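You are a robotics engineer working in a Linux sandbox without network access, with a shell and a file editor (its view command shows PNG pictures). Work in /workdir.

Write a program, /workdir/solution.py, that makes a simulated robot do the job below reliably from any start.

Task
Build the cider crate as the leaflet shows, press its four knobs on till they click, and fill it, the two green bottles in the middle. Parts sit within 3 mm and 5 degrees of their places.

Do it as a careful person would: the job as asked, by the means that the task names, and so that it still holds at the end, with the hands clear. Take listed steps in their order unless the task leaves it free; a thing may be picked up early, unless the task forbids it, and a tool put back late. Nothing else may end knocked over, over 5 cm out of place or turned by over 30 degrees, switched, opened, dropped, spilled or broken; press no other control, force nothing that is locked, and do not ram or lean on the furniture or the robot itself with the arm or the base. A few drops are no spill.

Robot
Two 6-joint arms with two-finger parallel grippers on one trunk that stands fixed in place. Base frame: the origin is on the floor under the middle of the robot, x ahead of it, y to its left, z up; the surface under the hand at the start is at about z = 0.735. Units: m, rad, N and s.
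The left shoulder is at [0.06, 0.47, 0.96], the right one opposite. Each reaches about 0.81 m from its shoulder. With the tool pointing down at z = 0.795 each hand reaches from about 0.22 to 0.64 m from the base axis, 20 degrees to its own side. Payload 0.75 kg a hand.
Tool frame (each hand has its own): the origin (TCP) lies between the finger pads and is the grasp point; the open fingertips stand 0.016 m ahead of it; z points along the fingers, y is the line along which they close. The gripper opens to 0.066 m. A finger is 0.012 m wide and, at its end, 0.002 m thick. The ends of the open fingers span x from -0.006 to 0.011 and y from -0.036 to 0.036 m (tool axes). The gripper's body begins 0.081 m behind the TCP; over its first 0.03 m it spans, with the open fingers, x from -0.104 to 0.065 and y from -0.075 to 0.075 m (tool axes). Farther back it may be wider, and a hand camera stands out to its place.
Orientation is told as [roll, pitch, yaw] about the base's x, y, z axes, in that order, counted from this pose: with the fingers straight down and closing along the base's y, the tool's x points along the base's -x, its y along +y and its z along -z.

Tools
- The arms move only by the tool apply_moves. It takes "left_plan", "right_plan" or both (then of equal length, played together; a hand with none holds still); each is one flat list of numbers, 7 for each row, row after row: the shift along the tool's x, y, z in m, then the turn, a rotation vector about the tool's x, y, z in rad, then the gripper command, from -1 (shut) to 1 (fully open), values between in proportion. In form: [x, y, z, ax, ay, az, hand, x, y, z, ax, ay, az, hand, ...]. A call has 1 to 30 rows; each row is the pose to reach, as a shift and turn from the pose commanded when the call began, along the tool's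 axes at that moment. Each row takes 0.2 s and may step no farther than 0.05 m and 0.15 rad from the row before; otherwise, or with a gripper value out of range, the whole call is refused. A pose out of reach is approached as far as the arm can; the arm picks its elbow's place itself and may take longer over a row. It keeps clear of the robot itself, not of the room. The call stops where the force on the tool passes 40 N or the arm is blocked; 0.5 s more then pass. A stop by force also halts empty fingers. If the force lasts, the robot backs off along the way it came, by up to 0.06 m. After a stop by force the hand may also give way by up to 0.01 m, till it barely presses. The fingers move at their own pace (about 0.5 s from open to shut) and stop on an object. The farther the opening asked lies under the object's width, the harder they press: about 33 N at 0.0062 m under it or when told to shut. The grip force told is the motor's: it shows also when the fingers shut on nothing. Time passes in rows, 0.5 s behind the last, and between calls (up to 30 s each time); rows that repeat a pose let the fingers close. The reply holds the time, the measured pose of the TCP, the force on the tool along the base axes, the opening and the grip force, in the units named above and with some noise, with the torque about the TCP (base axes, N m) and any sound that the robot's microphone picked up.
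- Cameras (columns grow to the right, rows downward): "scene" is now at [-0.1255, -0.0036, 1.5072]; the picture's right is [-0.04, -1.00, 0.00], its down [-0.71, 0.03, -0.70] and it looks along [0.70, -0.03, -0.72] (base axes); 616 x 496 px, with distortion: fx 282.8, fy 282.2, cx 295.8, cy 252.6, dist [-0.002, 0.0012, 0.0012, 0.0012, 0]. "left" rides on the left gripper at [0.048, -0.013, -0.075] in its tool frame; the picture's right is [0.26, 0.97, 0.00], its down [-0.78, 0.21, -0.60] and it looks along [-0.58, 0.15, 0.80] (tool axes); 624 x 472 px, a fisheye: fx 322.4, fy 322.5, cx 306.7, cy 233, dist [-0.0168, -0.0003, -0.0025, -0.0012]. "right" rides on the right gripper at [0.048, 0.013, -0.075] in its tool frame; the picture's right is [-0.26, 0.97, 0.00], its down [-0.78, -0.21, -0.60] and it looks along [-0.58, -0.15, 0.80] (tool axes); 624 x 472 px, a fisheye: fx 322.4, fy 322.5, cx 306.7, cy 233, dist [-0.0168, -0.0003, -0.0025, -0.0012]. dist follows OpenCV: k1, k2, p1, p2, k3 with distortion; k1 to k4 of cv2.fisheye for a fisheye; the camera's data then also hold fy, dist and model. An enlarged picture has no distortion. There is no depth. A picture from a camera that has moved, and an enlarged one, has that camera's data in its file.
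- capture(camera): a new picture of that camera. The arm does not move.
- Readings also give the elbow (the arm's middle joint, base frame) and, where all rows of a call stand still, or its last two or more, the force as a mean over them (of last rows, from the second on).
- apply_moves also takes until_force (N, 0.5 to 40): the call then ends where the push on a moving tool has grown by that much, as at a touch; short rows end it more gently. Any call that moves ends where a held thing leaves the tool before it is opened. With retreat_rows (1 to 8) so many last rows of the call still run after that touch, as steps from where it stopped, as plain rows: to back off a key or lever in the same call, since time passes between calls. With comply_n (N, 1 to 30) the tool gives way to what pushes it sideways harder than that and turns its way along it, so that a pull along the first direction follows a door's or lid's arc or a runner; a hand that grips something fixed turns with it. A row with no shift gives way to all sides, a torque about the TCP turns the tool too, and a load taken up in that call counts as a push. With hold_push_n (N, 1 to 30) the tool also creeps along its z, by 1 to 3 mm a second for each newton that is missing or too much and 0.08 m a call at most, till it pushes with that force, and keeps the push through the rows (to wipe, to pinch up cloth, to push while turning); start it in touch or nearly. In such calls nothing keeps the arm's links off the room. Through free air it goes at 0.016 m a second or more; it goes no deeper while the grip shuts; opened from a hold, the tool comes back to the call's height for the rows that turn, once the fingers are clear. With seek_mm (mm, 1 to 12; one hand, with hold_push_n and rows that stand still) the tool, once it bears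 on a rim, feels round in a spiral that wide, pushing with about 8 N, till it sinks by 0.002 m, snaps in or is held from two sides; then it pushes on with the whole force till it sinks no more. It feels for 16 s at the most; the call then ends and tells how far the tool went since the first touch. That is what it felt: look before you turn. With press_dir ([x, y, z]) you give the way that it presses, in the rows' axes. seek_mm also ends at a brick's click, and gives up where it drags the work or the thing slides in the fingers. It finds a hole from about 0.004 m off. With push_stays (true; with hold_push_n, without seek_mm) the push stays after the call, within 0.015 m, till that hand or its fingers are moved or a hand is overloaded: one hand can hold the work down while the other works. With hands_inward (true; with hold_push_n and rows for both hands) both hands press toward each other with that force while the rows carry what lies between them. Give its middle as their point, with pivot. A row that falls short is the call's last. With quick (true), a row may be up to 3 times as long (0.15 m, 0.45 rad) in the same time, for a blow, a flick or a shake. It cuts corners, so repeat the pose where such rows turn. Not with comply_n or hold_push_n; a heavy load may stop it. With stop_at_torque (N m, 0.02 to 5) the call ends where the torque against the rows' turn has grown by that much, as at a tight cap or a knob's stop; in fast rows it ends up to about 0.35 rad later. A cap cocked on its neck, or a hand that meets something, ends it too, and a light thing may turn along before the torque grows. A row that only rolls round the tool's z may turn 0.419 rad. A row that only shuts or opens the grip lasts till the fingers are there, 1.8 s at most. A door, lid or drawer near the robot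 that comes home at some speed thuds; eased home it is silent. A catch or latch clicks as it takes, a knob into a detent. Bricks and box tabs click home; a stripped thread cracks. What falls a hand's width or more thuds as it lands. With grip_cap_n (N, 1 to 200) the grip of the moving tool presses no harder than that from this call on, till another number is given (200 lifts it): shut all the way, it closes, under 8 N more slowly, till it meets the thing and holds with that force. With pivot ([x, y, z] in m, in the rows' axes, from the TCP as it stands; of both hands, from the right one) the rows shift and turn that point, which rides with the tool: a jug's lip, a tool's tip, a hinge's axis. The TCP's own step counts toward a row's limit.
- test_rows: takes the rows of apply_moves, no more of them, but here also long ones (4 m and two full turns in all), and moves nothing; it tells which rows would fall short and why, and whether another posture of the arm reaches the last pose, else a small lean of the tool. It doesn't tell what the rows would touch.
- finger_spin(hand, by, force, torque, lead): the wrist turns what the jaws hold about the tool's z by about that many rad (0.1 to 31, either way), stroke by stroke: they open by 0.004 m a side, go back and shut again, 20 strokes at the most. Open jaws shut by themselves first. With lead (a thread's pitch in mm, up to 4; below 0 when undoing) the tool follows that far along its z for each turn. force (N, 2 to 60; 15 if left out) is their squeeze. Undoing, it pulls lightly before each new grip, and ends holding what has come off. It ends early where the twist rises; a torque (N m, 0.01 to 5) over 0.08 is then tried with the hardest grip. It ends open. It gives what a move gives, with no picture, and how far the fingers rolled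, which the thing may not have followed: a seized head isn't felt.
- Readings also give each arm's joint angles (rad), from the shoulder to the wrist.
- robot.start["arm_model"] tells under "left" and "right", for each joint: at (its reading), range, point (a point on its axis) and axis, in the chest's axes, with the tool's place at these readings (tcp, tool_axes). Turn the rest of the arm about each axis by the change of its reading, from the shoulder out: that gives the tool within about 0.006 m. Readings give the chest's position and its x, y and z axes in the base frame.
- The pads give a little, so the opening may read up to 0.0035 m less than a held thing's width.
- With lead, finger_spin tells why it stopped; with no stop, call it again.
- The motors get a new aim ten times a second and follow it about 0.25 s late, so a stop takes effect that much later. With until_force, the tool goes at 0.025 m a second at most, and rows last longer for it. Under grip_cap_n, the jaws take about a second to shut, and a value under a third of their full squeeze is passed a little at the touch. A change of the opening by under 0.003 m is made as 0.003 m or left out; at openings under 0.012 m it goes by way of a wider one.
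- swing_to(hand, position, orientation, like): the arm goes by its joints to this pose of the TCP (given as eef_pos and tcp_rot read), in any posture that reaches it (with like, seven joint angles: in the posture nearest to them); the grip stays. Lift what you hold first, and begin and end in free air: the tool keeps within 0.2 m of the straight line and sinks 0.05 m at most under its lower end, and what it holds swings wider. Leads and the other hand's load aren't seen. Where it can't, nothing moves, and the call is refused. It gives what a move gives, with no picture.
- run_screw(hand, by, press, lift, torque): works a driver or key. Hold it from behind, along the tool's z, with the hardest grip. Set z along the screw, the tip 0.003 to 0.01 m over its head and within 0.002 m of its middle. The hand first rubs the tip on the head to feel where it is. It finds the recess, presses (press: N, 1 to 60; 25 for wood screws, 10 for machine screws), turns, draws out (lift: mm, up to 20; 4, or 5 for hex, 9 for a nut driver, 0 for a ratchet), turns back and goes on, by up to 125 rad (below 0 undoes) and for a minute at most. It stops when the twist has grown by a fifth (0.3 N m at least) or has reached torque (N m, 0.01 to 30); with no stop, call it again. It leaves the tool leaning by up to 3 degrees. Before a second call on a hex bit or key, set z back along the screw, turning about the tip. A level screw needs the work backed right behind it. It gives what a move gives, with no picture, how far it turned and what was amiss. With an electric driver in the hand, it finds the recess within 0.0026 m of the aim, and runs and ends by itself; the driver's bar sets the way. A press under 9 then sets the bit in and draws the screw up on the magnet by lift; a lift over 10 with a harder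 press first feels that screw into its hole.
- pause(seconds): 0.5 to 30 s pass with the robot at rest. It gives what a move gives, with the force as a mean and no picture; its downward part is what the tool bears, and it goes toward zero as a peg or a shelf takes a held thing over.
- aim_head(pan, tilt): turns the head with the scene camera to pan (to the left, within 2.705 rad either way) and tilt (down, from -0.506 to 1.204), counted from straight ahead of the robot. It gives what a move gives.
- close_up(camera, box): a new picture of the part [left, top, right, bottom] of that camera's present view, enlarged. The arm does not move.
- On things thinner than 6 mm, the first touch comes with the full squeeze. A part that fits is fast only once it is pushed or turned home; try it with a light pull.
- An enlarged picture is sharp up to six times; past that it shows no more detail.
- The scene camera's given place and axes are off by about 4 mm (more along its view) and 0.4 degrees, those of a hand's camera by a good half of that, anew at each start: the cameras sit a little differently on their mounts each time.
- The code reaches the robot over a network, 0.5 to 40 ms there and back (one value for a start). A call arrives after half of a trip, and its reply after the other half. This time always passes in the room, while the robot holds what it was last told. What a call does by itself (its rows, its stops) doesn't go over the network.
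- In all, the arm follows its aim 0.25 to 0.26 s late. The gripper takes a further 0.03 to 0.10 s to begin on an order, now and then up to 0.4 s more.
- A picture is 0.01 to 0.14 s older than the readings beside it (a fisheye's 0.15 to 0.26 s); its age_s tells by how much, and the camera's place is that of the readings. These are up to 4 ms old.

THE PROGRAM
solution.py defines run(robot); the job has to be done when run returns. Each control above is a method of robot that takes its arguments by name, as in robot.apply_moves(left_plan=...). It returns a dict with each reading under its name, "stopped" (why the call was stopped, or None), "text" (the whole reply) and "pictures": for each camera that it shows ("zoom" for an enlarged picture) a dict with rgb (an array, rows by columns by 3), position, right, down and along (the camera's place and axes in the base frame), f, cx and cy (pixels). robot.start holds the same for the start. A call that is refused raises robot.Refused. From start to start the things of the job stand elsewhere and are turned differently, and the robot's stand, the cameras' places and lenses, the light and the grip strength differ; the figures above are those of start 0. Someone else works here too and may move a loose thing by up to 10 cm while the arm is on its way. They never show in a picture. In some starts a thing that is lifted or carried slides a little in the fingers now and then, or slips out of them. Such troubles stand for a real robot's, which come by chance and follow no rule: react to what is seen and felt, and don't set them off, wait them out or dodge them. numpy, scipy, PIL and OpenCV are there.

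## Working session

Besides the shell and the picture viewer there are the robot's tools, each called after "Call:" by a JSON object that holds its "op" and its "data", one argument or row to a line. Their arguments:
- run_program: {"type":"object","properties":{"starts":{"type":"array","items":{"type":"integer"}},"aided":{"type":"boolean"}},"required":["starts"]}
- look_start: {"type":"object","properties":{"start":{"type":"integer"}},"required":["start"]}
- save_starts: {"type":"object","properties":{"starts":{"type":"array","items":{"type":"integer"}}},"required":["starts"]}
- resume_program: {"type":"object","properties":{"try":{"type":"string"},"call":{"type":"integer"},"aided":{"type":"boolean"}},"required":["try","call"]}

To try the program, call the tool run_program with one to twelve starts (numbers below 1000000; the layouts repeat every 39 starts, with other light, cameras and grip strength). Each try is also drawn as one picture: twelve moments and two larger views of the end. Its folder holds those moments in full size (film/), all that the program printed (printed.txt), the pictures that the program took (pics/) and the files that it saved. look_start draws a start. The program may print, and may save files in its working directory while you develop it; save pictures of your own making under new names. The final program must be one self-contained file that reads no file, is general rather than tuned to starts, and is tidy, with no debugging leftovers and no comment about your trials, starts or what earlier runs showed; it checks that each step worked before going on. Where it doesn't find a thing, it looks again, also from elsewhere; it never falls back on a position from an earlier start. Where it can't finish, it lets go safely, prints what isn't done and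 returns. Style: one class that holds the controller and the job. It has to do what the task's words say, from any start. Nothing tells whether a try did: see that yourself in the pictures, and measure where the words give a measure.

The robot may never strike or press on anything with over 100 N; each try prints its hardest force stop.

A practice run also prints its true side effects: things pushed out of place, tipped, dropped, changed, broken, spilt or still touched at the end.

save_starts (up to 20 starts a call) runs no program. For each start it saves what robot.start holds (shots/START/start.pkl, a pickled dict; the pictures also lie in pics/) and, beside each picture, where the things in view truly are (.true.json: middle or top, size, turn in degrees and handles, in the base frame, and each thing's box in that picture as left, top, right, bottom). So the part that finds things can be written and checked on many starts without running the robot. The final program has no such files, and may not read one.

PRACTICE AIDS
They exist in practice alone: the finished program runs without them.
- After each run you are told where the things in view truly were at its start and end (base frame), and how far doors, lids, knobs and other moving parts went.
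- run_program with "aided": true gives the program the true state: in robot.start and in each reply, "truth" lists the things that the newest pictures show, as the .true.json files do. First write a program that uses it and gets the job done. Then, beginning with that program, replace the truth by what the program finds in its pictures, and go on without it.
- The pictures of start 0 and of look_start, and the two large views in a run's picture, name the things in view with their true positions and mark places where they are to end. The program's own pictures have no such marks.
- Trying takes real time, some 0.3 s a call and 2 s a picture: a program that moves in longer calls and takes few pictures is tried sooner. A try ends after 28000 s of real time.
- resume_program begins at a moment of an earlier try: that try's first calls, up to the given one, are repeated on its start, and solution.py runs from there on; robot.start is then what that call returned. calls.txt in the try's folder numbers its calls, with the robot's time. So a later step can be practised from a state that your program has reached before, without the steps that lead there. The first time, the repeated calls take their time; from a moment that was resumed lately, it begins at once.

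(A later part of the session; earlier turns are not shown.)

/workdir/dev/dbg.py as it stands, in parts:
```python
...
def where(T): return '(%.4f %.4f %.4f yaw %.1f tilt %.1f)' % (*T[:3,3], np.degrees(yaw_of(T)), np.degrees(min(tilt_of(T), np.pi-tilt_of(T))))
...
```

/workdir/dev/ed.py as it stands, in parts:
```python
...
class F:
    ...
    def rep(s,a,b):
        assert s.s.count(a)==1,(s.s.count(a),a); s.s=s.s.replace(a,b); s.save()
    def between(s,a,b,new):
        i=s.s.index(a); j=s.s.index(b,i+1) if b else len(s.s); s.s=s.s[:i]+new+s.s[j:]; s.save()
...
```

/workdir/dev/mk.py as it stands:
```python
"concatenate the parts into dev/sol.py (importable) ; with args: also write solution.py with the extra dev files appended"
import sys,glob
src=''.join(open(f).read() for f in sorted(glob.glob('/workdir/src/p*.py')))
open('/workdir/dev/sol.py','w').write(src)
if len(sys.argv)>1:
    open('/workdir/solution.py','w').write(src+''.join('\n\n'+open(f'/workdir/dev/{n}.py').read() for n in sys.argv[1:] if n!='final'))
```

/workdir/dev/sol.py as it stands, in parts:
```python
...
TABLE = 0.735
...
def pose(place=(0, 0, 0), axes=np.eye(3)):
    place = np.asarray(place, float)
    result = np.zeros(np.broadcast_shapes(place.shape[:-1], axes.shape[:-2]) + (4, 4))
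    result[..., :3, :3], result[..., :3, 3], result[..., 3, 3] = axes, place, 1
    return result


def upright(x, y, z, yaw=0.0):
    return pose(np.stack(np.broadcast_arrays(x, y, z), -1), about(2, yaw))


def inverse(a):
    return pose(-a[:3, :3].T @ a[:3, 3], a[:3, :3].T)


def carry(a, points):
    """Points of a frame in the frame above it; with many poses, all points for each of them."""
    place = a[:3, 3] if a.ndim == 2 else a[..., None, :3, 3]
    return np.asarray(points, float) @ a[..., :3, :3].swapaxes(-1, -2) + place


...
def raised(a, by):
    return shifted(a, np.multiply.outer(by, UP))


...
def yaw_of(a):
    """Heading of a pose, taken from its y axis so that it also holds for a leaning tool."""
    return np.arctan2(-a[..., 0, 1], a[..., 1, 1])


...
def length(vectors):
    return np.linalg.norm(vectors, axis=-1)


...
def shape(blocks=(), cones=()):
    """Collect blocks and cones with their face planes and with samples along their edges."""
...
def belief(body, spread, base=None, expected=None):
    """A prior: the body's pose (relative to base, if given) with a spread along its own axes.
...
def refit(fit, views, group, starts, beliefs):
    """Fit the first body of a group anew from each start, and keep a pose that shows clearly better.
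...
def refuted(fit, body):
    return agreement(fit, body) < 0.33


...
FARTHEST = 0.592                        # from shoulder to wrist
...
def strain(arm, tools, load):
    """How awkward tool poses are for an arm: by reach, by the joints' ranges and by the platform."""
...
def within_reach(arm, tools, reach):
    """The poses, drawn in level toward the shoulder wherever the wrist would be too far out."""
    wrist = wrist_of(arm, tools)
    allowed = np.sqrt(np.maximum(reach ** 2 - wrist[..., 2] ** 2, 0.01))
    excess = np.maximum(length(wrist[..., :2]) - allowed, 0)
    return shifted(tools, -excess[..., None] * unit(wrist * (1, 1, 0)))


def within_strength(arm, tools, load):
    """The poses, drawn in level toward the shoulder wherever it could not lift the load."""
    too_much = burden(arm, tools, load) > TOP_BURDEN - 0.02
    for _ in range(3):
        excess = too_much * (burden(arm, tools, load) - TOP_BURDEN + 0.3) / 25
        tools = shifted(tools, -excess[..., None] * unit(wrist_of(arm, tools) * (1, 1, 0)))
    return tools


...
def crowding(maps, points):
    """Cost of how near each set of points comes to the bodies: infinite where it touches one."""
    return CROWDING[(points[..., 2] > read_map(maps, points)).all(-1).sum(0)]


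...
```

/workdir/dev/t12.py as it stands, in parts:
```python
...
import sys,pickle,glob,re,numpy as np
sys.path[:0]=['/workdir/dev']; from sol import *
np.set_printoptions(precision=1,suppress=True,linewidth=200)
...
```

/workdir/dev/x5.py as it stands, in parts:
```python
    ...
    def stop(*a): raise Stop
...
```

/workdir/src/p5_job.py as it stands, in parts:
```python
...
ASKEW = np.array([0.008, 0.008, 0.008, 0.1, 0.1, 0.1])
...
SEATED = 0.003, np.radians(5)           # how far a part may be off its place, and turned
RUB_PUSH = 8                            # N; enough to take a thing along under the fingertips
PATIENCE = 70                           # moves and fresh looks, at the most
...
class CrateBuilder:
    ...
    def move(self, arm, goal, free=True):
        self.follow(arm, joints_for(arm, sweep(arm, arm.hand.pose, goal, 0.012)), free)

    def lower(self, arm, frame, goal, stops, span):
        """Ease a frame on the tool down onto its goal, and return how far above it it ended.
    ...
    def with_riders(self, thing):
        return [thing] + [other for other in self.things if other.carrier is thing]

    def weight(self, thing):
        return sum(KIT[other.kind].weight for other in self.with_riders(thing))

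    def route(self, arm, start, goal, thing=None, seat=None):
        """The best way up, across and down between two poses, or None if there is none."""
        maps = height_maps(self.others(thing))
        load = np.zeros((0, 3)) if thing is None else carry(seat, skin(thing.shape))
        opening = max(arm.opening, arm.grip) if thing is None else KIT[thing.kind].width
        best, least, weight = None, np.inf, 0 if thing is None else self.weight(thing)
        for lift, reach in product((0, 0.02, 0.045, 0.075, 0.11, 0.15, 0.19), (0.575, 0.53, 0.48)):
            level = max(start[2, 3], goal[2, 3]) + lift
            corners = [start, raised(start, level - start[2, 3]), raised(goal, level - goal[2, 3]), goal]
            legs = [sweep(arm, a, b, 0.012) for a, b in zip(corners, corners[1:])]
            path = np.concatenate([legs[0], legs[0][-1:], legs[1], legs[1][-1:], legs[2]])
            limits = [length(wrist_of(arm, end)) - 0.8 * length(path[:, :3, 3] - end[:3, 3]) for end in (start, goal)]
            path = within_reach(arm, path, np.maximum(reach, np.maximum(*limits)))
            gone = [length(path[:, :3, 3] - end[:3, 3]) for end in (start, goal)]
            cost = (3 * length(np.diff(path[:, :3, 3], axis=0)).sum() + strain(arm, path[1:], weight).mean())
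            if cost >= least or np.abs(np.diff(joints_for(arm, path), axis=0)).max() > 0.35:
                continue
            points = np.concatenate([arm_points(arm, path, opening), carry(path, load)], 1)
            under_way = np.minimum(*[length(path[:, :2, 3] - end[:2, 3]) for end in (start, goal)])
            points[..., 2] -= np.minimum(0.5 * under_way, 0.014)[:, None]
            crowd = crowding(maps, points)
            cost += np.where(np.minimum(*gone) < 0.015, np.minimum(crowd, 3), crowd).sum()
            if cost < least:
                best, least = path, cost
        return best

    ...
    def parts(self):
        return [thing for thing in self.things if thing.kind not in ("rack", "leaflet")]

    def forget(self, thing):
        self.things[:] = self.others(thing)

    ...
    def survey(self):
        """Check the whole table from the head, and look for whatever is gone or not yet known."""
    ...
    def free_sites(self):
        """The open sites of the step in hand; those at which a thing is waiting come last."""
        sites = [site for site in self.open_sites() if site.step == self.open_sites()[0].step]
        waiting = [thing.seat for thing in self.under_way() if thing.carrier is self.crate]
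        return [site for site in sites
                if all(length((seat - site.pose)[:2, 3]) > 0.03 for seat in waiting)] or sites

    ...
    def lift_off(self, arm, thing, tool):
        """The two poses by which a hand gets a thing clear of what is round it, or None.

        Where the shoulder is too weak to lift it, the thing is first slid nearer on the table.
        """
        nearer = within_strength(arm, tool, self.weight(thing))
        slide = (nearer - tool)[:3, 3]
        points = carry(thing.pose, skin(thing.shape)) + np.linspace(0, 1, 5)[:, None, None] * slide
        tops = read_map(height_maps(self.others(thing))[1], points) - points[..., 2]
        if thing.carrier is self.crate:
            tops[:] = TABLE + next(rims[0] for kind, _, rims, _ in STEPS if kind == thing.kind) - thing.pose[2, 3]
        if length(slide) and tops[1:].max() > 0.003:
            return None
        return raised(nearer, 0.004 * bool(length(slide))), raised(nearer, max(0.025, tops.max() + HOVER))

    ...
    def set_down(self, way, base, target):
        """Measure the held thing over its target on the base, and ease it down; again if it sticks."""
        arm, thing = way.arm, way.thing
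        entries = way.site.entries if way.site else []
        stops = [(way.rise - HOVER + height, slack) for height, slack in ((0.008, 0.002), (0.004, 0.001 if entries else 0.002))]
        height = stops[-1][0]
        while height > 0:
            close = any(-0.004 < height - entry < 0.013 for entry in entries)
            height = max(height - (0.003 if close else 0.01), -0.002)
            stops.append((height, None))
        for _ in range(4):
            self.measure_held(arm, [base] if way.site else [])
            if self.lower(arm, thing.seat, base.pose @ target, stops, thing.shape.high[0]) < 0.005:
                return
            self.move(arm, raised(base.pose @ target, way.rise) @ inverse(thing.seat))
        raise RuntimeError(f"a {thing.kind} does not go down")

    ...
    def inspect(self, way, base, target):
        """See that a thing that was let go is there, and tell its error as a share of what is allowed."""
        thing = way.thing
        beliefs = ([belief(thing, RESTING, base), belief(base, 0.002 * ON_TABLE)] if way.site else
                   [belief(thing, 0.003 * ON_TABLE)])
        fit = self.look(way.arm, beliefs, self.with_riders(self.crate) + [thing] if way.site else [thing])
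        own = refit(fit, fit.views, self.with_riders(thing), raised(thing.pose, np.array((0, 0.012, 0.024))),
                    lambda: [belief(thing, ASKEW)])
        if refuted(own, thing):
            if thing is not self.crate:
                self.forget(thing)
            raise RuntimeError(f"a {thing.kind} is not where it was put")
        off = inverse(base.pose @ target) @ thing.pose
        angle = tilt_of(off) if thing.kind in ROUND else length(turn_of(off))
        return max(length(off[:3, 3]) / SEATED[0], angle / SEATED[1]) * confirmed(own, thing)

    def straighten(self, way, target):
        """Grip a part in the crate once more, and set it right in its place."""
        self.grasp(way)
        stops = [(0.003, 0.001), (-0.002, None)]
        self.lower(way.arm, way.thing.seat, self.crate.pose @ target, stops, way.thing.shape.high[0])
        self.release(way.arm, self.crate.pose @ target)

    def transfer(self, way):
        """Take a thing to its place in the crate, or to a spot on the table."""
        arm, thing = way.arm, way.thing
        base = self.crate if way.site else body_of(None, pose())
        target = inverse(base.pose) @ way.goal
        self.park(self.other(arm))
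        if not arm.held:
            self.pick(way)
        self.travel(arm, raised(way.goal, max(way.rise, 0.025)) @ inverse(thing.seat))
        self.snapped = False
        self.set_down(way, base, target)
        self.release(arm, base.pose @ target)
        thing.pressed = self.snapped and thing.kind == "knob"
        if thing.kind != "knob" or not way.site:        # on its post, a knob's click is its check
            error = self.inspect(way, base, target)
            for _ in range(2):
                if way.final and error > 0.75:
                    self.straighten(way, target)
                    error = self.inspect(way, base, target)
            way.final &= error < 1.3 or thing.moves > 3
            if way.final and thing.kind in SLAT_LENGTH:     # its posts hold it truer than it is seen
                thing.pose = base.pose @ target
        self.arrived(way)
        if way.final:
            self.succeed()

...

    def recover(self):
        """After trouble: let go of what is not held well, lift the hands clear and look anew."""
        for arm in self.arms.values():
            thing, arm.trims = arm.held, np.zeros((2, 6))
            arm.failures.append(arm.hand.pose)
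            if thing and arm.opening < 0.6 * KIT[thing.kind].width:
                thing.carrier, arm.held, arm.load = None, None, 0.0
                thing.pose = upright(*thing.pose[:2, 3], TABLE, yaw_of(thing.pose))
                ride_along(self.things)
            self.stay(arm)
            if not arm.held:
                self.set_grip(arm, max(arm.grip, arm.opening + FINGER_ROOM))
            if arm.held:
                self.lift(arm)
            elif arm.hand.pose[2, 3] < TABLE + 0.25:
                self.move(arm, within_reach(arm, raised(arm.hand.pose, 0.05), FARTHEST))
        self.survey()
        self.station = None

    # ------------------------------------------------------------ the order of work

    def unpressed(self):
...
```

```bash
cd /workdir
cat > /tmp/e.py <<'E'
import sys; sys.path.insert(0,'/workdir/dev'); from ed import *
f=F('/workdir/src/p5_job.py')
f.rep('''RUB_PUSH = 8 ''','''LANDING = [(0.011, None), (0.006, 0.002), (0.003, 0.0012), (-0.001, None)]      # stops for a true seat
RUB_PUSH = 8 ''')
f.rep('''    def weight(self, thing):
''','''    def over_crate(self, thing):
        place = carry(inverse(self.crate.pose), thing.pose[:3, 3])
        return thing is not self.crate and not self.crate.carrier and all(np.abs(place[:2]) < self.crate.shape.high[:2])

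    def weight(self, thing):
''')
f.rep('''            cost = (3 * length(np.diff(path[:, :3, 3], axis=0)).sum() + strain(arm, path[1:], weight).mean())
''','''            at_ends = np.where(np.minimum(*gone) < 0.015, 3, np.inf)    # where there is no choice
            strains = np.minimum(strain(arm, path, weight), np.where(gone[0] < 0.04, 3, np.inf))
            cost = 3 * length(np.diff(path[:, :3, 3], axis=0)).sum() + strains.mean()
''')
f.rep('''            crowd = crowding(maps, points)
            cost += np.where(np.minimum(*gone) < 0.015, np.minimum(crowd, 3), crowd).sum()
''','''            cost += np.minimum(crowding(maps, points), at_ends).sum()
''')
f.rep('''        if thing.carrier is self.crate:
            tops[:] = TABLE''','''        if self.over_crate(thing):
            tops[:] = TABLE''')
f.rep('''            stops.append((height, None))
        for _ in range(4):''','''            stops.append((height, None))
        if way.final and thing.kind == "bottle":        # nothing guides it in its cell
            stops = [stop for stop in stops if stop[0] > LANDING[0][0] + 0.002] + LANDING
        for _ in range(4):''')
f.between('''        own = refit(fit, fit.views, self.with_riders(thing), raised(thing.pose''','''        off = inverse(base.pose @ target) @ thing.pose
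''','''        heights = np.array(() if thing.kind == "bottle" else (0, 0.012, 0.024))     # at which it may hang
        own = refit(fit, fit.views, self.with_riders(thing), raised(thing.pose, heights), lambda: [belief(thing, ASKEW)])
        if refuted(own, thing):
            if not way.site and thing is not self.crate:
                self.forget(thing)
            raise RuntimeError(f"a {thing.kind} is not where it was put")
''')
f.rep('''        stops = [(0.003, 0.001), (-0.002, None)]
        self.lower(way.arm, way.thing.seat, self.crate.pose @ target, stops, way.thing.shape.high[0])
''','''        self.lower(way.arm, way.thing.seat, self.crate.pose @ target, LANDING, way.thing.shape.high[0])
''')
f.rep('''            for _ in range(2):
                if way.final and error > 0.75:''','''            for _ in range(3):
                if way.final and error > 0.6:''')
f.rep("error < 1.3 or","error < 1 or")
f.rep('''    def recover(self):
''','''    def lodge(self, thing):
        """Enter in the model that a thing has been left in the crate, at the nearest site for its kind."""
        places = [self.crate.pose @ site.pose for site in self.free_sites() if site.kind == thing.kind]
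        if places:
            place = min(places, key=lambda place: length((place - thing.pose)[:2, 3]))
            thing.pose = upright(*place[:3, 3], yaw_of(thing.pose))
            thing.carrier, thing.seat = self.crate, inverse(self.crate.pose) @ thing.pose

    def recover(self):
''')
f.rep('''                self.move(arm, within_reach(arm, raised(arm.hand.pose, 0.05), FARTHEST))
        self.survey()
''','''                self.move(arm, within_reach(arm, raised(arm.hand.pose, 0.05), FARTHEST))
        for thing in self.parts():
            if not thing.carrier and self.over_crate(thing):
                self.lodge(thing)
        self.survey()
''')
E
cat dev/ed.py; python /tmp/e.py; sed -n '/def inspect/,/def straighten/p' src/p5_job.py
```

```text
"tiny edit helper: from ed import *; f=F('src/..'); f.rep(a,b); f.between(a,b,new); f.save()"
class F:
    def __init__(s,p): s.p='/workdir/'+p; s.s=open(s.p).read()
    def rep(s,a,b):
        assert s.s.count(a)==1,(s.s.count(a),a); s.s=s.s.replace(a,b); s.save()
    def between(s,a,b,new):
        i=s.s.index(a); j=s.s.index(b,i+1) if b else len(s.s); s.s=s.s[:i]+new+s.s[j:]; s.save()
    def save(s): open(s.p,'w').write(s.s)
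    def inspect(self, way, base, target):
        """See that a thing that was let go is there, and tell its error as a share of what is allowed."""
        thing = way.thing
        beliefs = ([belief(thing, RESTING, base), belief(base, 0.002 * ON_TABLE)] if way.site else
                   [belief(thing, 0.003 * ON_TABLE)])
        fit = self.look(way.arm, beliefs, self.with_riders(self.crate) + [thing] if way.site else [thing])
        own = refit(fit, fit.views, self.with_riders(thing), raised(thing.pose, np.array((0, 0.012, 0.024))),
                    lambda: [belief(thing, ASKEW)])
        if refuted(own, thing):
            if thing is not self.crate:
                self.forget(thing)
            raise RuntimeError(f"a {thing.kind} is not where it was put")
        off = inverse(base.pose @ target) @ thing.pose
        angle = tilt_of(off) if thing.kind in ROUND else length(turn_of(off))
        return max(length(off[:3, 3]) / SEATED[0], angle / SEATED[1]) * confirmed(own, thing)

    def straighten(self, way, target):Traceback (most recent call last):
  File "/tmp/e.py", line 2, in <module>
    f=F('/workdir/src/p5_job.py')
  File "/workdir/dev/ed.py", line 3, in __init__
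    def __init__(s,p): s.p='/workdir/'+p; s.s=open(s.p).read()
                                              ~~~~^^^^^
FileNotFoundError: [Errno 2] No such file or directory: '/workdir//workdir/src/p5_job.py'
```

```bash
cd /workdir; sed -i "s#F('/workdir/src#F('src#" /tmp/e.py; python /tmp/e.py; python dev/mk.py dbg x3; OMP_NUM_THREADS=1 python dev/r1.py | grep 036; OMP_NUM_THREADS=1 python dev/kin.py 0 | cut -c1-400; grep -n "" runs/036_start111/calls.txt | sed -n 570,600p | cut -c1-100; ls runs/036_start111/state_05*
```

```text
036_start115 left [-0.81  0.53  1.3  -0.52  0.94  0.95] [ 0.39 -0.01  0.04] False
036_start112 right [ 0.32  0.58  1.49 -0.19  0.15  0.25] [ 0.67 -0.28  0.02] True
0 25s 27 worst 4.5 {(0.366 0.020 0)=34 4s} {(0.330 0.020 90)=1721 2s} {(0.456 -0.592 15)=1435 3s} {(0.438 -0.628 0)=1336 3s} LONG>0:3.2(0.276 -0.002 -89)(0.390 -0.525 180) LONG>20:3.5(0.373 0.043 -86)(0.590 -0.525 -150) CRATE<42:4.4(0.518 0.027 -96)(0.366 0.020 -0) di>12:0.5 di>12:0.6 sh<0:1.2 sh<0:4.5!0.591 lo>0:0.1 lo<0:0.1 sh<0:0.5 sh<20:1.1 lo>10:0.0 lo<0:0.1 kn>42:2.8 kn>24:0.7 kn>12:0.7 kn>0
570:570 866.3 s apply_moves
571:571 867.4 s apply_moves
572:572 868.5 s apply_moves
573:573 869.6 s apply_moves
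574:574 870.8 s apply_moves
575:575 871.9 s apply_moves
576:576 873.0 s apply_moves
577:577 874.1 s apply_moves
578:578 875.2 s apply_moves
579:579 876.4 s apply_moves
580:580 877.5 s apply_moves
581:581 878.6 s apply_moves
582:582 879.7 s apply_moves
583:583 880.8 s apply_moves
584:584 881.7 s apply_moves
585:585 883.6 s apply_moves
586:586 883.7 s capture
587:587 883.7 s close_up
588:588 889.2 s apply_moves
589:589 891.9 s apply_moves
590:590 896.9 s apply_moves
591:591 898.6 s apply_moves
592:592 898.6 s capture
593:593 898.6 s close_up
594:594 900.3 s apply_moves
595:595 901.4 s apply_moves
596:596 902.5 s apply_moves
597:597 903.4 s apply_moves
598:598 905.5 s apply_moves
599:599 906.2 s swing_to
600:600 907.0 s swing_to
runs/036_start111/state_0517.pkl
runs/036_start111/state_0526.pkl
runs/036_start111/state_0547.pkl
runs/036_start111/state_0556.pkl
runs/036_start111/state_0587.pkl
```

Call:
{"op": "run_program", "data": {
  "starts": [111,117,118,120,122,123,124,126,128,129,130,131],
  "aided": true
}}

```text
start 111: the program ran to its end; ended at 1476 s after 985 calls; force stops 0; side effects: none; picture: runs/037_start111/film.png
truly, at the start (base frame, m): crate floor middle [0.548, 0.145, 0.785], turned -91.0 degrees; short slat middle [0.551, 0.324, 0.744], turned 4.0 degrees; long slat middle [0.263, 0.38, 0.744], turned -89.0 degrees; short slat middle [0.647, 0.543, 0.744], turned -70.0 degrees; long slat middle [0.371, 0.432, 0.744], turned -83.0 degrees; short slat middle [0.503, 0.384, 0.744], turned -6.0 degrees; long slat middle [0.283, 0.089, 0.744], turned -82.0 degrees; short slat middle [0.506, 0.509, 0.744], turned -72.0 degrees; long slat middle [0.355, 0.109, 0.744], turned 94.0 degrees; cross divider middle [0.34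, -0.08, 0.773], turned 0.0 degrees; cross divider middle [0.34, -0.13, 0.773], turned 0.0 degrees; stubby cider bottle middle [0.542, -0.048, 0.82], turned -101.0 degrees; stubby apple juice bottle middle [0.455, -0.207, 0.82], turned -5.0 degrees; stubby cider bottle middle [0.45, -0.311, 0.82], turned 48.0 degrees; stubby cider bottle middle [0.714, -0.219, 0.82], turned 158.0 degrees; stubby apple juice bottle middle [0.597, -0.203, 0.82], turned -106.0 degrees
truly, at the end (base frame, m): crate floor middle [0.36, 0.096, 0.785], turned -3.0 degrees; short slat middle [0.249, 0.101, 0.794], turned -93.0 degrees; long slat middle [0.363, 0.172, 0.812], turned -3.0 degrees; short slat middle [0.47, 0.09, 0.794], turned -93.0 degrees; long slat middle [0.356, 0.019, 0.776], turned -3.0 degrees; short slat middle [0.25, 0.102, 0.758], turned -93.0 degrees; long slat middle [0.356, 0.019, 0.812], turned 177.0 degrees; short slat middle [0.47, 0.091, 0.758], turned 87.0 degrees; long slat middle [0.364, 0.172, 0.776], turned 177.0 degrees; cross divider middle [0.394, 0.094, 0.779], turned 87.0 degrees; cross divider middle [0.326, 0.097, 0.779], turned 89.0 degrees; stubby cider bottle middle [0.425, 0.059, 0.834], turned -119.0 degrees; stubby apple juice bottle middle [0.361, 0.129, 0.834], turned 169.0 degrees; stubby cider bottle middle [0.429, 0.125, 0.834], turned -62.0 degrees; stubby cider bottle middle [0.291, 0.066, 0.834], turned 156.0 degrees; stubby apple juice bottle middle [0.359, 0.061, 0.834], turned -20.0 degrees
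Looking anew: a knob does not click
Looking anew: a knob does not click
Looking anew: the left arm was stopped: stopped in row 9 (left hand): the held thing left the tool; the commanded pose is now the measured one
Looking anew: the right arm was stopped: stopped in row 6 (right hand): the held thing left the tool; the commanded pose is now the measured one
The crate is built, its knobs have clicked and it is filled.
real 2194 s, in calls 1943 s; open sites 0

start 117: the program ran to its end; ended at 1383 s after 936 calls; force stops 0; side effects: none; picture: runs/037_start117/film.png
truly, at the start (base frame, m): crate floor middle [0.517, 0.026, 0.785], turned -96.0 degrees; short slat middle [0.532, 0.208, 0.744], turned 0.0 degrees; long slat middle [0.273, 0.27, 0.744], turned -93.0 degrees; short slat middle [0.516, 0.261, 0.744], turned 1.0 degrees; long slat middle [0.351, 0.31, 0.744], turned 105.0 degrees; short slat middle [0.52, 0.312, 0.744], turned 0.0 degrees; long slat middle [0.277, -0.005, 0.744], turned -88.0 degrees; short slat middle [0.598, 0.43, 0.744], turned -78.0 degrees; long slat middle [0.374, 0.042, 0.744], turned -86.0 degrees; cross divider middle [0.34, -0.18, 0.773], turned 0.0 degrees; cross divider middle [0.34, -0.23, 0.773], turned 0.0 degrees; stubby cider bottle middle [0.464, -0.202, 0.82], turned -102.0 degrees; stubby apple juice bottle middle [0.511, -0.296, 0.82], turned -77.0 degrees; stubby cider bottle middle [0.471, -0.39, 0.82], turned 147.0 degrees; stubby cider bottle middle [0.58, -0.191, 0.82], turned -66.0 degrees; stubby apple juice bottle middle [0.608, -0.301, 0.82], turned 98.0 degrees
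truly, at the end (base frame, m): crate floor middle [0.364, -0.005, 0.785], turned 179.0 degrees; short slat middle [0.254, -0.005, 0.758], turned -91.0 degrees; long slat middle [0.363, -0.081, 0.812], turned -1.0 degrees; short slat middle [0.474, -0.007, 0.794], turned -91.0 degrees; long slat middle [0.365, 0.071, 0.812], turned 179.0 degrees; short slat middle [0.254, -0.004, 0.794], turned -91.0 degrees; long slat middle [0.363, -0.082, 0.776], turned 179.0 degrees; short slat middle [0.474, -0.006, 0.758], turned -91.0 degrees; long slat middle [0.365, 0.071, 0.776], turned -1.0 degrees; cross divider middle [0.329, -0.005, 0.779], turned -91.0 degrees; cross divider middle [0.397, -0.005, 0.779], turned -91.0 degrees; stubby cider bottle middle [0.432, -0.04, 0.834], turned -166.0 degrees; stubby apple juice bottle middle [0.364, 0.029, 0.834], turned -17.0 degrees; stubby cider bottle middle [0.297, 0.029, 0.834], turned -168.0 degrees; stubby cider bottle middle [0.296, -0.037, 0.834], turned -22.0 degrees; stubby apple juice bottle middle [0.364, -0.04, 0.834], turned 100.0 degrees
Looking anew: there is no way to bring a short to its place
Looking anew: the left arm was stopped: stopped in row 6 (left hand): the held thing left the tool; the commanded pose is now the measured one
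Looking anew: a long is not where it was
Looking anew: a knob does not click
Looking anew: the right arm was stopped: stopped in row 6 (right hand): the held thing left the tool; the commanded pose is now the measured one
The crate is built, its knobs have clicked and it is filled.
real 1965 s, in calls 1732 s; open sites 0

start 118: the program ran to its end; ended at 1240 s after 844 calls; force stops 0; side effects: none; picture: runs/037_start118/film.png
truly, at the start (base frame, m): crate floor middle [0.498, 0.023, 0.785], turned 96.0 degrees; short slat middle [0.528, 0.204, 0.744], turned -4.0 degrees; long slat middle [0.293, 0.274, 0.744], turned -88.0 degrees; short slat middle [0.517, 0.269, 0.744], turned 4.0 degrees; long slat middle [0.464, 0.45, 0.744], turned -9.0 degrees; short slat middle [0.52, 0.312, 0.744], turned 0.0 degrees; long slat middle [0.292, -0.007, 0.744], turned 101.0 degrees; short slat middle [0.66, 0.362, 0.744], turned 6.0 degrees; long slat middle [0.36, 0.041, 0.744], turned -93.0 degrees; cross divider middle [0.34, -0.18, 0.773], turned 0.0 degrees; cross divider middle [0.34, -0.23, 0.773], turned 0.0 degrees; stubby cider bottle middle [0.484, -0.182, 0.82], turned -87.0 degrees; stubby apple juice bottle middle [0.477, -0.29, 0.82], turned -100.0 degrees; stubby cider bottle middle [0.492, -0.38, 0.82], turned -96.0 degrees; stubby cider bottle middle [0.588, -0.185, 0.82], turned -53.0 degrees; stubby apple juice bottle middle [0.64, -0.3, 0.82], turned -129.0 degrees
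truly, at the end (base frame, m): crate floor middle [0.382, 0.004, 0.785], turned -165.0 degrees; short slat middle [0.275, -0.025, 0.758], turned -75.0 degrees; long slat middle [0.361, 0.077, 0.812], turned 15.0 degrees; short slat middle [0.487, 0.034, 0.758], turned -75.0 degrees; long slat middle [0.361, 0.078, 0.776], turned 15.0 degrees; short slat middle [0.275, -0.025, 0.794], turned -75.0 degrees; long slat middle [0.402, -0.069, 0.812], turned -164.0 degrees; short slat middle [0.488, 0.034, 0.794], turned -74.0 degrees; long slat middle [0.401, -0.069, 0.776], turned -165.0 degrees; cross divider middle [0.349, -0.004, 0.779], turned 106.0 degrees; cross divider middle [0.415, 0.013, 0.779], turned 105.0 degrees; stubby cider bottle middle [0.456, -0.009, 0.834], turned -41.0 degrees; stubby apple juice bottle middle [0.373, 0.036, 0.834], turned -101.0 degrees; stubby cider bottle middle [0.308, 0.017, 0.834], turned -66.0 degrees; stubby cider bottle middle [0.327, -0.045, 0.834], turned 24.0 degrees; stubby apple juice bottle middle [0.392, -0.028, 0.834], turned -54.0 degrees
Looking anew: a bottle is not where it was
Looking anew: a knob does not click
The crate is built, its knobs have clicked and it is filled.
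real 1831 s, in calls 1651 s; open sites 0

start 120: the program ran to its end; ended at 1397 s after 970 calls; force stops 0; side effects: none; picture: runs/037_start120/film.png
truly, at the start (base frame, m): crate floor middle [0.513, -0.001, 0.785], turned -89.0 degrees; short slat middle [0.552, 0.187, 0.744], turned -167.0 degrees; long slat middle [0.277, 0.298, 0.744], turned 86.0 degrees; short slat middle [0.513, 0.258, 0.744], turned -1.0 degrees; long slat middle [0.392, 0.437, 0.744], turned -86.0 degrees; short slat middle [0.541, 0.313, 0.744], turned -3.0 degrees; long slat middle [0.273, -0.009, 0.744], turned -80.0 degrees; short slat middle [0.573, 0.451, 0.744], turned -75.0 degrees; long slat middle [0.342, 0.009, 0.744], turned -86.0 degrees; cross divider middle [0.34, -0.18, 0.773], turned 0.0 degrees; cross divider middle [0.34, -0.23, 0.773], turned 0.0 degrees; stubby cider bottle middle [0.493, -0.189, 0.82], turned -104.0 degrees; stubby apple juice bottle middle [0.46, -0.28, 0.82], turned -118.0 degrees; stubby cider bottle middle [0.448, -0.373, 0.82], turned -153.0 degrees; stubby cider bottle middle [0.595, -0.205, 0.82], turned 40.0 degrees; stubby apple juice bottle middle [0.609, -0.295, 0.82], turned -165.0 degrees
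truly, at the end (base frame, m): crate floor middle [0.385, 0.011, 0.785], turned -166.0 degrees; short slat middle [0.492, 0.036, 0.794], turned 104.0 degrees; long slat middle [0.367, 0.085, 0.812], turned -166.0 degrees; short slat middle [0.277, -0.015, 0.794], turned -76.0 degrees; long slat middle [0.367, 0.085, 0.776], turned 13.0 degrees; short slat middle [0.492, 0.036, 0.758], turned 104.0 degrees; long slat middle [0.403, -0.063, 0.812], turned -166.0 degrees; short slat middle [0.278, -0.016, 0.758], turned -76.0 degrees; long slat middle [0.402, -0.064, 0.776], turned -166.0 degrees; cross divider middle [0.352, 0.003, 0.779], turned 107.0 degrees; cross divider middle [0.418, 0.018, 0.779], turned 103.0 degrees; stubby cider bottle middle [0.312, 0.028, 0.834], turned -62.0 degrees; stubby apple juice bottle middle [0.378, 0.043, 0.834], turned -104.0 degrees; stubby cider bottle middle [0.444, 0.06, 0.834], turned -154.0 degrees; stubby cider bottle middle [0.326, -0.039, 0.834], turned 16.0 degrees; stubby apple juice bottle middle [0.395, -0.022, 0.834], turned -151.0 degrees
Looking anew: a crate is not where it was
Looking anew: the left arm was stopped: stopped in row 6 (left hand): the held thing left the tool; the commanded pose is now the measured one
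Looking anew: the right arm was stopped: stopped in row 6 (right hand): the held thing left the tool; the commanded pose is now the measured one
The crate is built, its knobs have clicked and it is filled.
real 2202 s, in calls 1955 s; open sites 0

start 122: the program ran to its end; ended at 1453 s after 962 calls; force stops 0; side effects: none; picture: runs/037_start122/film.png
truly, at the start (base frame, m): crate floor middle [0.532, -0.004, 0.785], turned -92.0 degrees; short slat middle [0.564, 0.469, 0.744], turned -147.0 degrees; long slat middle [0.331, 0.321, 0.744], turned 88.0 degrees; short slat middle [0.561, 0.232, 0.744], turned -155.0 degrees; long slat middle [0.429, 0.271, 0.744], turned -87.0 degrees; short slat middle [0.569, 0.311, 0.744], turned -1.0 degrees; long slat middle [0.326, 0.023, 0.744], turned -94.0 degrees; short slat middle [0.577, 0.376, 0.744], turned 2.0 degrees; long slat middle [0.398, -0.004, 0.744], turned -88.0 degrees; cross divider middle [0.39, -0.18, 0.773], turned 0.0 degrees; cross divider middle [0.39, -0.23, 0.773], turned 0.0 degrees; stubby cider bottle middle [0.542, -0.192, 0.82], turned -80.0 degrees; stubby apple juice bottle middle [0.488, -0.303, 0.82], turned -76.0 degrees; stubby cider bottle middle [0.437, -0.401, 0.82], turned 150.0 degrees; stubby cider bottle middle [0.72, -0.282, 0.82], turned -63.0 degrees; stubby apple juice bottle middle [0.631, -0.232, 0.82], turned -79.0 degrees
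truly, at the end (base frame, m): crate floor middle [0.497, -0.575, 0.785], turned -150.0 degrees; short slat middle [0.592, -0.52, 0.758], turned -60.0 degrees; long slat middle [0.534, -0.641, 0.812], turned 30.0 degrees; short slat middle [0.401, -0.63, 0.758], turned 120.0 degrees; long slat middle [0.458, -0.509, 0.812], turned -150.0 degrees; short slat middle [0.592, -0.521, 0.794], turned 120.0 degrees; long slat middle [0.534, -0.641, 0.776], turned -150.0 degrees; short slat middle [0.401, -0.629, 0.794], turned 120.0 degrees; long slat middle [0.459, -0.509, 0.776], turned -150.0 degrees; cross divider middle [0.468, -0.592, 0.779], turned -63.0 degrees; cross divider middle [0.526, -0.559, 0.779], turned -60.0 degrees; stubby cider bottle middle [0.538, -0.511, 0.834], turned 176.0 degrees; stubby apple juice bottle middle [0.514, -0.604, 0.834], turned -46.0 degrees; stubby cider bottle middle [0.572, -0.571, 0.834], turned 119.0 degrees; stubby cider bottle middle [0.422, -0.582, 0.834], turned -61.0 degrees; stubby apple juice bottle middle [0.479, -0.545, 0.834], turned -2.0 degrees
The crate is built, its knobs have clicked and it is filled.
real 2139 s, in calls 1918 s; open sites 0

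start 123: the program ran to its end; ended at 1401 s after 895 calls; force stops 1, the hardest at 40 N; side effects: none; picture: runs/037_start123/film.png
truly, at the start (base frame, m): crate floor middle [0.511, 0.026, 0.785], turned -92.0 degrees; short slat middle [0.499, 0.211, 0.744], turned 177.0 degrees; long slat middle [0.263, 0.292, 0.744], turned -91.0 degrees; short slat middle [0.566, 0.311, 0.744], turned -4.0 degrees; long slat middle [0.332, 0.286, 0.744], turned -101.0 degrees; short slat middle [0.632, 0.46, 0.744], turned 1.0 degrees; long slat middle [0.273, -0.023, 0.744], turned -88.0 degrees; short slat middle [0.477, 0.391, 0.744], turned -168.0 degrees; long slat middle [0.35, -0.012, 0.744], turned -105.0 degrees; cross divider middle [0.34, -0.18, 0.773], turned 0.0 degrees; cross divider middle [0.34, -0.23, 0.773], turned 0.0 degrees; stubby cider bottle middle [0.483, -0.207, 0.82], turned -83.0 degrees; stubby apple juice bottle middle [0.489, -0.295, 0.82], turned -91.0 degrees; stubby cider bottle middle [0.498, -0.414, 0.82], turned 50.0 degrees; stubby cider bottle middle [0.585, -0.186, 0.82], turned -92.0 degrees; stubby apple juice bottle middle [0.715, -0.292, 0.82], turned -56.0 degrees
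truly, at the end (base frame, m): crate floor middle [0.439, -0.628, 0.785], turned 0.0 degrees; short slat middle [0.329, -0.628, 0.758], turned 90.0 degrees; long slat middle [0.439, -0.704, 0.812], turned 180.0 degrees; short slat middle [0.549, -0.628, 0.758], turned -90.0 degrees; long slat middle [0.439, -0.552, 0.812], turned -180.0 degrees; short slat middle [0.328, -0.629, 0.794], turned 90.0 degrees; long slat middle [0.439, -0.552, 0.776], turned -180.0 degrees; short slat middle [0.549, -0.628, 0.794], turned -90.0 degrees; long slat middle [0.439, -0.704, 0.776], turned -180.0 degrees; cross divider middle [0.473, -0.629, 0.779], turned -90.0 degrees; cross divider middle [0.405, -0.628, 0.779], turned -90.0 degrees; stubby cider bottle middle [0.507, -0.661, 0.834], turned 158.0 degrees; stubby apple juice bottle middle [0.439, -0.663, 0.834], turned 175.0 degrees; stubby cider bottle middle [0.506, -0.595, 0.834], turned -56.0 degrees; stubby cider bottle middle [0.369, -0.595, 0.834], turned 164.0 degrees; stubby apple juice bottle middle [0.439, -0.595, 0.834], turned -146.0 degrees
Looking anew: the left arm was stopped: stopped in row 6 (left hand): the held thing left the tool; the commanded pose is now the measured one
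Looking anew: a knob does not click
Looking anew: a knob does not click
The crate is built, its knobs have clicked and it is filled.
real 2060 s, in calls 1835 s; open sites 0

start 124: the program ran to its end; ended at 1506 s after 1004 calls; force stops 0; side effects: none; picture: runs/037_start124/film.png
truly, at the start (base frame, m): crate floor middle [0.527, 0.132, 0.785], turned -94.0 degrees; short slat middle [0.523, 0.308, 0.744], turned -6.0 degrees; long slat middle [0.295, 0.48, 0.744], turned -79.0 degrees; short slat middle [0.525, 0.37, 0.744], turned -1.0 degrees; long slat middle [0.367, 0.448, 0.744], turned -86.0 degrees; short slat middle [0.541, 0.454, 0.744], turned -9.0 degrees; long slat middle [0.295, 0.206, 0.744], turned -97.0 degrees; short slat middle [0.69, 0.534, 0.744], turned 162.0 degrees; long slat middle [0.36, 0.155, 0.744], turned -88.0 degrees; cross divider middle [0.34, -0.08, 0.773], turned 0.0 degrees; cross divider middle [0.34, -0.13, 0.773], turned 0.0 degrees; stubby cider bottle middle [0.48, -0.102, 0.82], turned -67.0 degrees; stubby apple juice bottle middle [0.494, -0.202, 0.82], turned -77.0 degrees; stubby cider bottle middle [0.49, -0.296, 0.82], turned -88.0 degrees; stubby cider bottle middle [0.594, -0.1, 0.82], turned -95.0 degrees; stubby apple juice bottle middle [0.587, -0.195, 0.82], turned -86.0 degrees
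truly, at the end (base frame, m): crate floor middle [0.363, 0.081, 0.785], turned 0.0 degrees; short slat middle [0.473, 0.081, 0.758], turned 90.0 degrees; long slat middle [0.363, 0.004, 0.812], turned 0.0 degrees; short slat middle [0.252, 0.08, 0.758], turned -90.0 degrees; long slat middle [0.363, 0.157, 0.812], turned -180.0 degrees; short slat middle [0.253, 0.08, 0.794], turned -90.0 degrees; long slat middle [0.363, 0.157, 0.776], turned 0.0 degrees; short slat middle [0.473, 0.08, 0.794], turned 90.0 degrees; long slat middle [0.363, 0.004, 0.776], turned -180.0 degrees; cross divider middle [0.397, 0.08, 0.779], turned 90.0 degrees; cross divider middle [0.329, 0.081, 0.779], turned 91.0 degrees; stubby cider bottle middle [0.43, 0.046, 0.834], turned -7.0 degrees; stubby apple juice bottle middle [0.364, 0.115, 0.834], turned 103.0 degrees; stubby cider bottle middle [0.432, 0.115, 0.834], turned 91.0 degrees; stubby cider bottle middle [0.296, 0.047, 0.834], turned -110.0 degrees; stubby apple juice bottle middle [0.365, 0.045, 0.834], turned -41.0 degrees
Looking anew: a long is not where it was
Looking anew: a long is not where it was
Looking anew: a bottle is not where it was
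Looking anew: a knob does not click
The crate is built, its knobs have clicked and it is filled.
real 2267 s, in calls 1964 s; open sites 0

start 126: the program ran to its end; ended at 1505 s after 996 calls; force stops 0; side effects: none; picture: runs/037_start126/film.png
truly, at the start (base frame, m): crate floor middle [0.55, -0.05, 0.785], turned -90.0 degrees; short slat middle [0.529, 0.119, 0.744], turned 3.0 degrees; long slat middle [0.327, 0.244, 0.744], turned -91.0 degrees; short slat middle [0.58, 0.177, 0.744], turned 0.0 degrees; long slat middle [0.417, 0.296, 0.744], turned -108.0 degrees; short slat middle [0.6, 0.299, 0.744], turned 1.0 degrees; long slat middle [0.336, -0.026, 0.744], turned -92.0 degrees; short slat middle [0.641, 0.443, 0.744], turned 15.0 degrees; long slat middle [0.397, -0.017, 0.744], turned -86.0 degrees; cross divider middle [0.39, -0.23, 0.773], turned 0.0 degrees; cross divider middle [0.39, -0.28, 0.773], turned 0.0 degrees; stubby cider bottle middle [0.548, -0.233, 0.82], turned -113.0 degrees; stubby apple juice bottle middle [0.539, -0.32, 0.82], turned -79.0 degrees; stubby cider bottle middle [0.489, -0.478, 0.82], turned -64.0 degrees; stubby cider bottle middle [0.725, -0.346, 0.82], turned 107.0 degrees; stubby apple juice bottle middle [0.645, -0.238, 0.82], turned -77.0 degrees
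truly, at the end (base frame, m): crate floor middle [0.418, -0.677, 0.785], turned 180.0 degrees; short slat middle [0.308, -0.677, 0.758], turned -91.0 degrees; long slat middle [0.418, -0.753, 0.812], turned 180.0 degrees; short slat middle [0.529, -0.677, 0.758], turned -90.0 degrees; long slat middle [0.418, -0.602, 0.812], turned 180.0 degrees; short slat middle [0.529, -0.678, 0.794], turned 90.0 degrees; long slat middle [0.418, -0.753, 0.776], turned -180.0 degrees; short slat middle [0.308, -0.677, 0.794], turned 90.0 degrees; long slat middle [0.419, -0.601, 0.776], turned 180.0 degrees; cross divider middle [0.385, -0.677, 0.779], turned -88.0 degrees; cross divider middle [0.453, -0.677, 0.779], turned -90.0 degrees; stubby cider bottle middle [0.488, -0.645, 0.834], turned -113.0 degrees; stubby apple juice bottle middle [0.419, -0.711, 0.834], turned -76.0 degrees; stubby cider bottle middle [0.485, -0.711, 0.834], turned 176.0 degrees; stubby cider bottle middle [0.35, -0.645, 0.834], turned 31.0 degrees; stubby apple juice bottle middle [0.419, -0.645, 0.834], turned 179.0 degrees
Looking anew: the left arm was stopped: stopped in row 6 (left hand): the held thing left the tool; the commanded pose is now the measured one
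Looking anew: a long is not where it was
Looking anew: a knob does not click
Looking anew: a bottle is not where it was put
Looking anew: the fingers closed to 0.0000 m on a bottle
Looking anew: the fingers closed to 0.0000 m on a bottle
Looking anew: the fingers closed to 0.0000 m on a bottle
The crate is built, its knobs have clicked and it is filled.
real 2183 s, in calls 1909 s; open sites 0

start 128: the program ran to its end; ended at 1384 s after 932 calls; force stops 1, the hardest at 44 N; side effects: none; picture: runs/037_start128/film.png
truly, at the start (base frame, m): crate floor middle [0.523, 0.112, 0.785], turned -83.0 degrees; short slat middle [0.528, 0.294, 0.744], turned -8.0 degrees; long slat middle [0.308, 0.401, 0.744], turned -69.0 degrees; short slat middle [0.538, 0.361, 0.744], turned 3.0 degrees; long slat middle [0.396, 0.418, 0.744], turned 88.0 degrees; short slat middle [0.525, 0.42, 0.744], turned -9.0 degrees; long slat middle [0.279, 0.09, 0.744], turned -88.0 degrees; short slat middle [0.611, 0.531, 0.744], turned -156.0 degrees; long slat middle [0.366, 0.116, 0.744], turned -82.0 degrees; cross divider middle [0.34, -0.08, 0.773], turned 0.0 degrees; cross divider middle [0.34, -0.13, 0.773], turned 0.0 degrees; stubby cider bottle middle [0.52, -0.096, 0.82], turned -118.0 degrees; stubby apple juice bottle middle [0.471, -0.184, 0.82], turned -105.0 degrees; stubby cider bottle middle [0.435, -0.328, 0.82], turned -85.0 degrees; stubby cider bottle middle [0.708, -0.191, 0.82], turned -31.0 degrees; stubby apple juice bottle middle [0.584, -0.237, 0.82], turned 84.0 degrees
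truly, at the end (base frame, m): crate floor middle [0.365, 0.073, 0.785], turned -1.0 degrees; short slat middle [0.255, 0.074, 0.758], turned -91.0 degrees; long slat middle [0.364, -0.003, 0.812], turned 179.0 degrees; short slat middle [0.475, 0.071, 0.794], turned -91.0 degrees; long slat middle [0.364, -0.003, 0.776], turned 179.0 degrees; short slat middle [0.475, 0.072, 0.758], turned 89.0 degrees; long slat middle [0.367, 0.149, 0.812], turned -1.0 degrees; short slat middle [0.255, 0.075, 0.794], turned 89.0 degrees; long slat middle [0.367, 0.149, 0.776], turned -1.0 degrees; cross divider middle [0.331, 0.074, 0.779], turned 89.0 degrees; cross divider middle [0.399, 0.073, 0.779], turned 89.0 degrees; stubby cider bottle middle [0.435, 0.038, 0.834], turned -134.0 degrees; stubby apple juice bottle middle [0.365, 0.106, 0.834], turned -30.0 degrees; stubby cider bottle middle [0.297, 0.107, 0.834], turned -65.0 degrees; stubby cider bottle middle [0.296, 0.041, 0.834], turned -47.0 degrees; stubby apple juice bottle middle [0.365, 0.038, 0.834], turned 96.0 degrees
Looking anew: the left arm was stopped: stopped in row 6 (left hand): the held thing left the tool; the commanded pose is now the measured one
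Looking anew: a knob does not click
Looking anew: the right arm was stopped: stopped in row 6 (right hand): the held thing left the tool; the commanded pose is now the measured one
The crate is built, its knobs have clicked and it is filled.
real 2094 s, in calls 1835 s; open sites 0

start 129: the program ran to its end; ended at 1490 s after 996 calls; force stops 0; side effects: none; picture: runs/037_start129/film.png
truly, at the start (base frame, m): crate floor middle [0.475, 0.01, 0.785], turned -89.0 degrees; short slat middle [0.537, 0.194, 0.744], turned 13.0 degrees; long slat middle [0.297, 0.345, 0.744], turned -80.0 degrees; short slat middle [0.52, 0.256, 0.744], turned 0.0 degrees; long slat middle [0.373, 0.281, 0.744], turned -95.0 degrees; short slat middle [0.502, 0.322, 0.744], turned -3.0 degrees; long slat middle [0.286, 0.032, 0.744], turned -93.0 degrees; short slat middle [0.538, 0.401, 0.744], turned -8.0 degrees; long slat middle [0.348, 0.003, 0.744], turned -93.0 degrees; cross divider middle [0.34, -0.18, 0.773], turned 0.0 degrees; cross divider middle [0.34, -0.23, 0.773], turned 0.0 degrees; stubby cider bottle middle [0.502, -0.212, 0.82], turned -74.0 degrees; stubby apple juice bottle middle [0.486, -0.296, 0.82], turned -84.0 degrees; stubby cider bottle middle [0.369, -0.406, 0.82], turned 171.0 degrees; stubby cider bottle middle [0.681, -0.265, 0.82], turned 144.0 degrees; stubby apple juice bottle middle [0.59, -0.277, 0.82], turned -88.0 degrees
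truly, at the end (base frame, m): crate floor middle [0.33, 0.017, 0.785], turned -90.0 degrees; short slat middle [0.331, -0.093, 0.794], turned 0.0 degrees; long slat middle [0.406, 0.018, 0.812], turned 90.0 degrees; short slat middle [0.33, -0.093, 0.758], turned -180.0 degrees; long slat middle [0.407, 0.017, 0.776], turned -90.0 degrees; short slat middle [0.329, 0.127, 0.794], turned 0.0 degrees; long slat middle [0.254, 0.017, 0.776], turned -90.0 degrees; short slat middle [0.329, 0.128, 0.758], turned -180.0 degrees; long slat middle [0.254, 0.017, 0.812], turned -90.0 degrees; cross divider middle [0.33, 0.051, 0.779], turned 2.0 degrees; cross divider middle [0.33, -0.016, 0.779], turned -1.0 degrees; stubby cider bottle middle [0.295, 0.085, 0.834], turned 2.0 degrees; stubby apple juice bottle middle [0.365, 0.018, 0.834], turned -21.0 degrees; stubby cider bottle middle [0.366, -0.05, 0.834], turned -159.0 degrees; stubby cider bottle middle [0.295, -0.054, 0.834], turned 133.0 degrees; stubby apple juice bottle middle [0.298, 0.015, 0.834], turned -75.0 degrees
Looking anew: a crate is not where it was
Looking anew: there is no way to bring a short to its place
Looking anew: a knob does not click
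The crate is built, its knobs have clicked and it is filled.
real 2296 s, in calls 2038 s; open sites 0

start 130: the program ran to its end; ended at 1560 s after 1074 calls; force stops 0; side effects: none; picture: runs/037_start130/film.png
truly, at the start (base frame, m): crate floor middle [0.524, 0.03, 0.785], turned -89.0 degrees; short slat middle [0.533, 0.264, 0.744], turned 144.0 degrees; long slat middle [0.255, 0.221, 0.744], turned 93.0 degrees; short slat middle [0.488, 0.462, 0.744], turned -177.0 degrees; long slat middle [0.317, 0.399, 0.744], turned -82.0 degrees; short slat middle [0.526, 0.364, 0.744], turned 8.0 degrees; long slat middle [0.309, 0.08, 0.744], turned -93.0 degrees; short slat middle [0.52, 0.418, 0.744], turned 0.0 degrees; long slat middle [0.372, 0.051, 0.744], turned -91.0 degrees; cross divider middle [0.34, -0.13, 0.773], turned 0.0 degrees; cross divider middle [0.34, -0.18, 0.773], turned 0.0 degrees; stubby cider bottle middle [0.524, -0.165, 0.82], turned 9.0 degrees; stubby apple juice bottle middle [0.496, -0.256, 0.82], turned -100.0 degrees; stubby cider bottle middle [0.48, -0.349, 0.82], turned -85.0 degrees; stubby cider bottle middle [0.606, -0.159, 0.82], turned -4.0 degrees; stubby apple juice bottle middle [0.69, -0.226, 0.82], turned -155.0 degrees
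truly, at the end (base frame, m): crate floor middle [0.328, 0.028, 0.785], turned -91.0 degrees; short slat middle [0.331, 0.138, 0.758], turned 179.0 degrees; long slat middle [0.252, 0.029, 0.776], turned 89.0 degrees; short slat middle [0.327, -0.082, 0.794], turned 179.0 degrees; long slat middle [0.405, 0.027, 0.812], turned 89.0 degrees; short slat middle [0.327, -0.082, 0.758], turned -1.0 degrees; long slat middle [0.252, 0.03, 0.812], turned -91.0 degrees; short slat middle [0.33, 0.138, 0.794], turned -1.0 degrees; long slat middle [0.405, 0.027, 0.776], turned -91.0 degrees; cross divider middle [0.328, -0.006, 0.779], turned -1.0 degrees; cross divider middle [0.329, 0.063, 0.779], turned 0.0 degrees; stubby cider bottle middle [0.362, -0.041, 0.834], turned -96.0 degrees; stubby apple juice bottle middle [0.363, 0.027, 0.834], turned -56.0 degrees; stubby cider bottle middle [0.295, 0.095, 0.834], turned -70.0 degrees; stubby cider bottle middle [0.293, -0.04, 0.834], turned -35.0 degrees; stubby apple juice bottle middle [0.295, 0.029, 0.834], turned 71.0 degrees
Looking anew: a short is not where it was
The crate is built, its knobs have clicked and it is filled.
real 2354 s, in calls 2061 s; open sites 0

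start 131: the program ran to its end; ended at 1486 s after 977 calls; force stops 0; side effects: none; picture: runs/037_start131/film.png
truly, at the start (base frame, m): crate floor middle [0.503, 0.09, 0.785], turned -91.0 degrees; short slat middle [0.506, 0.301, 0.744], turned -10.0 degrees; long slat middle [0.306, 0.461, 0.744], turned -82.0 degrees; short slat middle [0.52, 0.356, 0.744], turned 0.0 degrees; long slat middle [0.375, 0.384, 0.744], turned 88.0 degrees; short slat middle [0.524, 0.43, 0.744], turned 4.0 degrees; long slat middle [0.301, 0.124, 0.744], turned 90.0 degrees; short slat middle [0.548, 0.549, 0.744], turned 164.0 degrees; long slat middle [0.372, 0.118, 0.744], turned -88.0 degrees; cross divider middle [0.34, -0.08, 0.773], turned 0.0 degrees; cross divider middle [0.34, -0.13, 0.773], turned 0.0 degrees; stubby cider bottle middle [0.457, -0.09, 0.82], turned -174.0 degrees; stubby apple juice bottle middle [0.44, -0.19, 0.82], turned -83.0 degrees; stubby cider bottle middle [0.463, -0.29, 0.82], turned -98.0 degrees; stubby cider bottle middle [0.549, -0.1, 0.82], turned -80.0 degrees; stubby apple juice bottle middle [0.641, -0.201, 0.82], turned -94.0 degrees
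truly, at the end (base frame, m): crate floor middle [0.364, 0.08, 0.785], turned -1.0 degrees; short slat middle [0.254, 0.082, 0.794], turned -92.0 degrees; long slat middle [0.363, 0.004, 0.812], turned 179.0 degrees; short slat middle [0.474, 0.078, 0.758], turned 89.0 degrees; long slat middle [0.366, 0.157, 0.812], turned 179.0 degrees; short slat middle [0.474, 0.078, 0.794], turned 89.0 degrees; long slat middle [0.367, 0.156, 0.776], turned 179.0 degrees; short slat middle [0.254, 0.082, 0.758], turned 89.0 degrees; long slat middle [0.362, 0.004, 0.776], turned -1.0 degrees; cross divider middle [0.399, 0.079, 0.779], turned 92.0 degrees; cross divider middle [0.331, 0.08, 0.779], turned 94.0 degrees; stubby cider bottle middle [0.432, 0.046, 0.834], turned -97.0 degrees; stubby apple juice bottle middle [0.366, 0.114, 0.834], turned 103.0 degrees; stubby cider bottle middle [0.435, 0.113, 0.834], turned 77.0 degrees; stubby cider bottle middle [0.295, 0.048, 0.834], turned -69.0 degrees; stubby apple juice bottle middle [0.364, 0.047, 0.834], turned -77.0 degrees
Looking anew: a long is not where it was
Looking anew: the left arm was stopped: stopped in row 6 (left hand): the held thing left the tool; the commanded pose is now the measured one
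Looking anew: the left arm was stopped: stopped in row 6 (left hand): the held thing left the tool; the commanded pose is now the measured one
Looking anew: a knob does not click
The crate is built, its knobs have clicked and it is filled.
real 2289 s, in calls 1954 s; open sites 0
```

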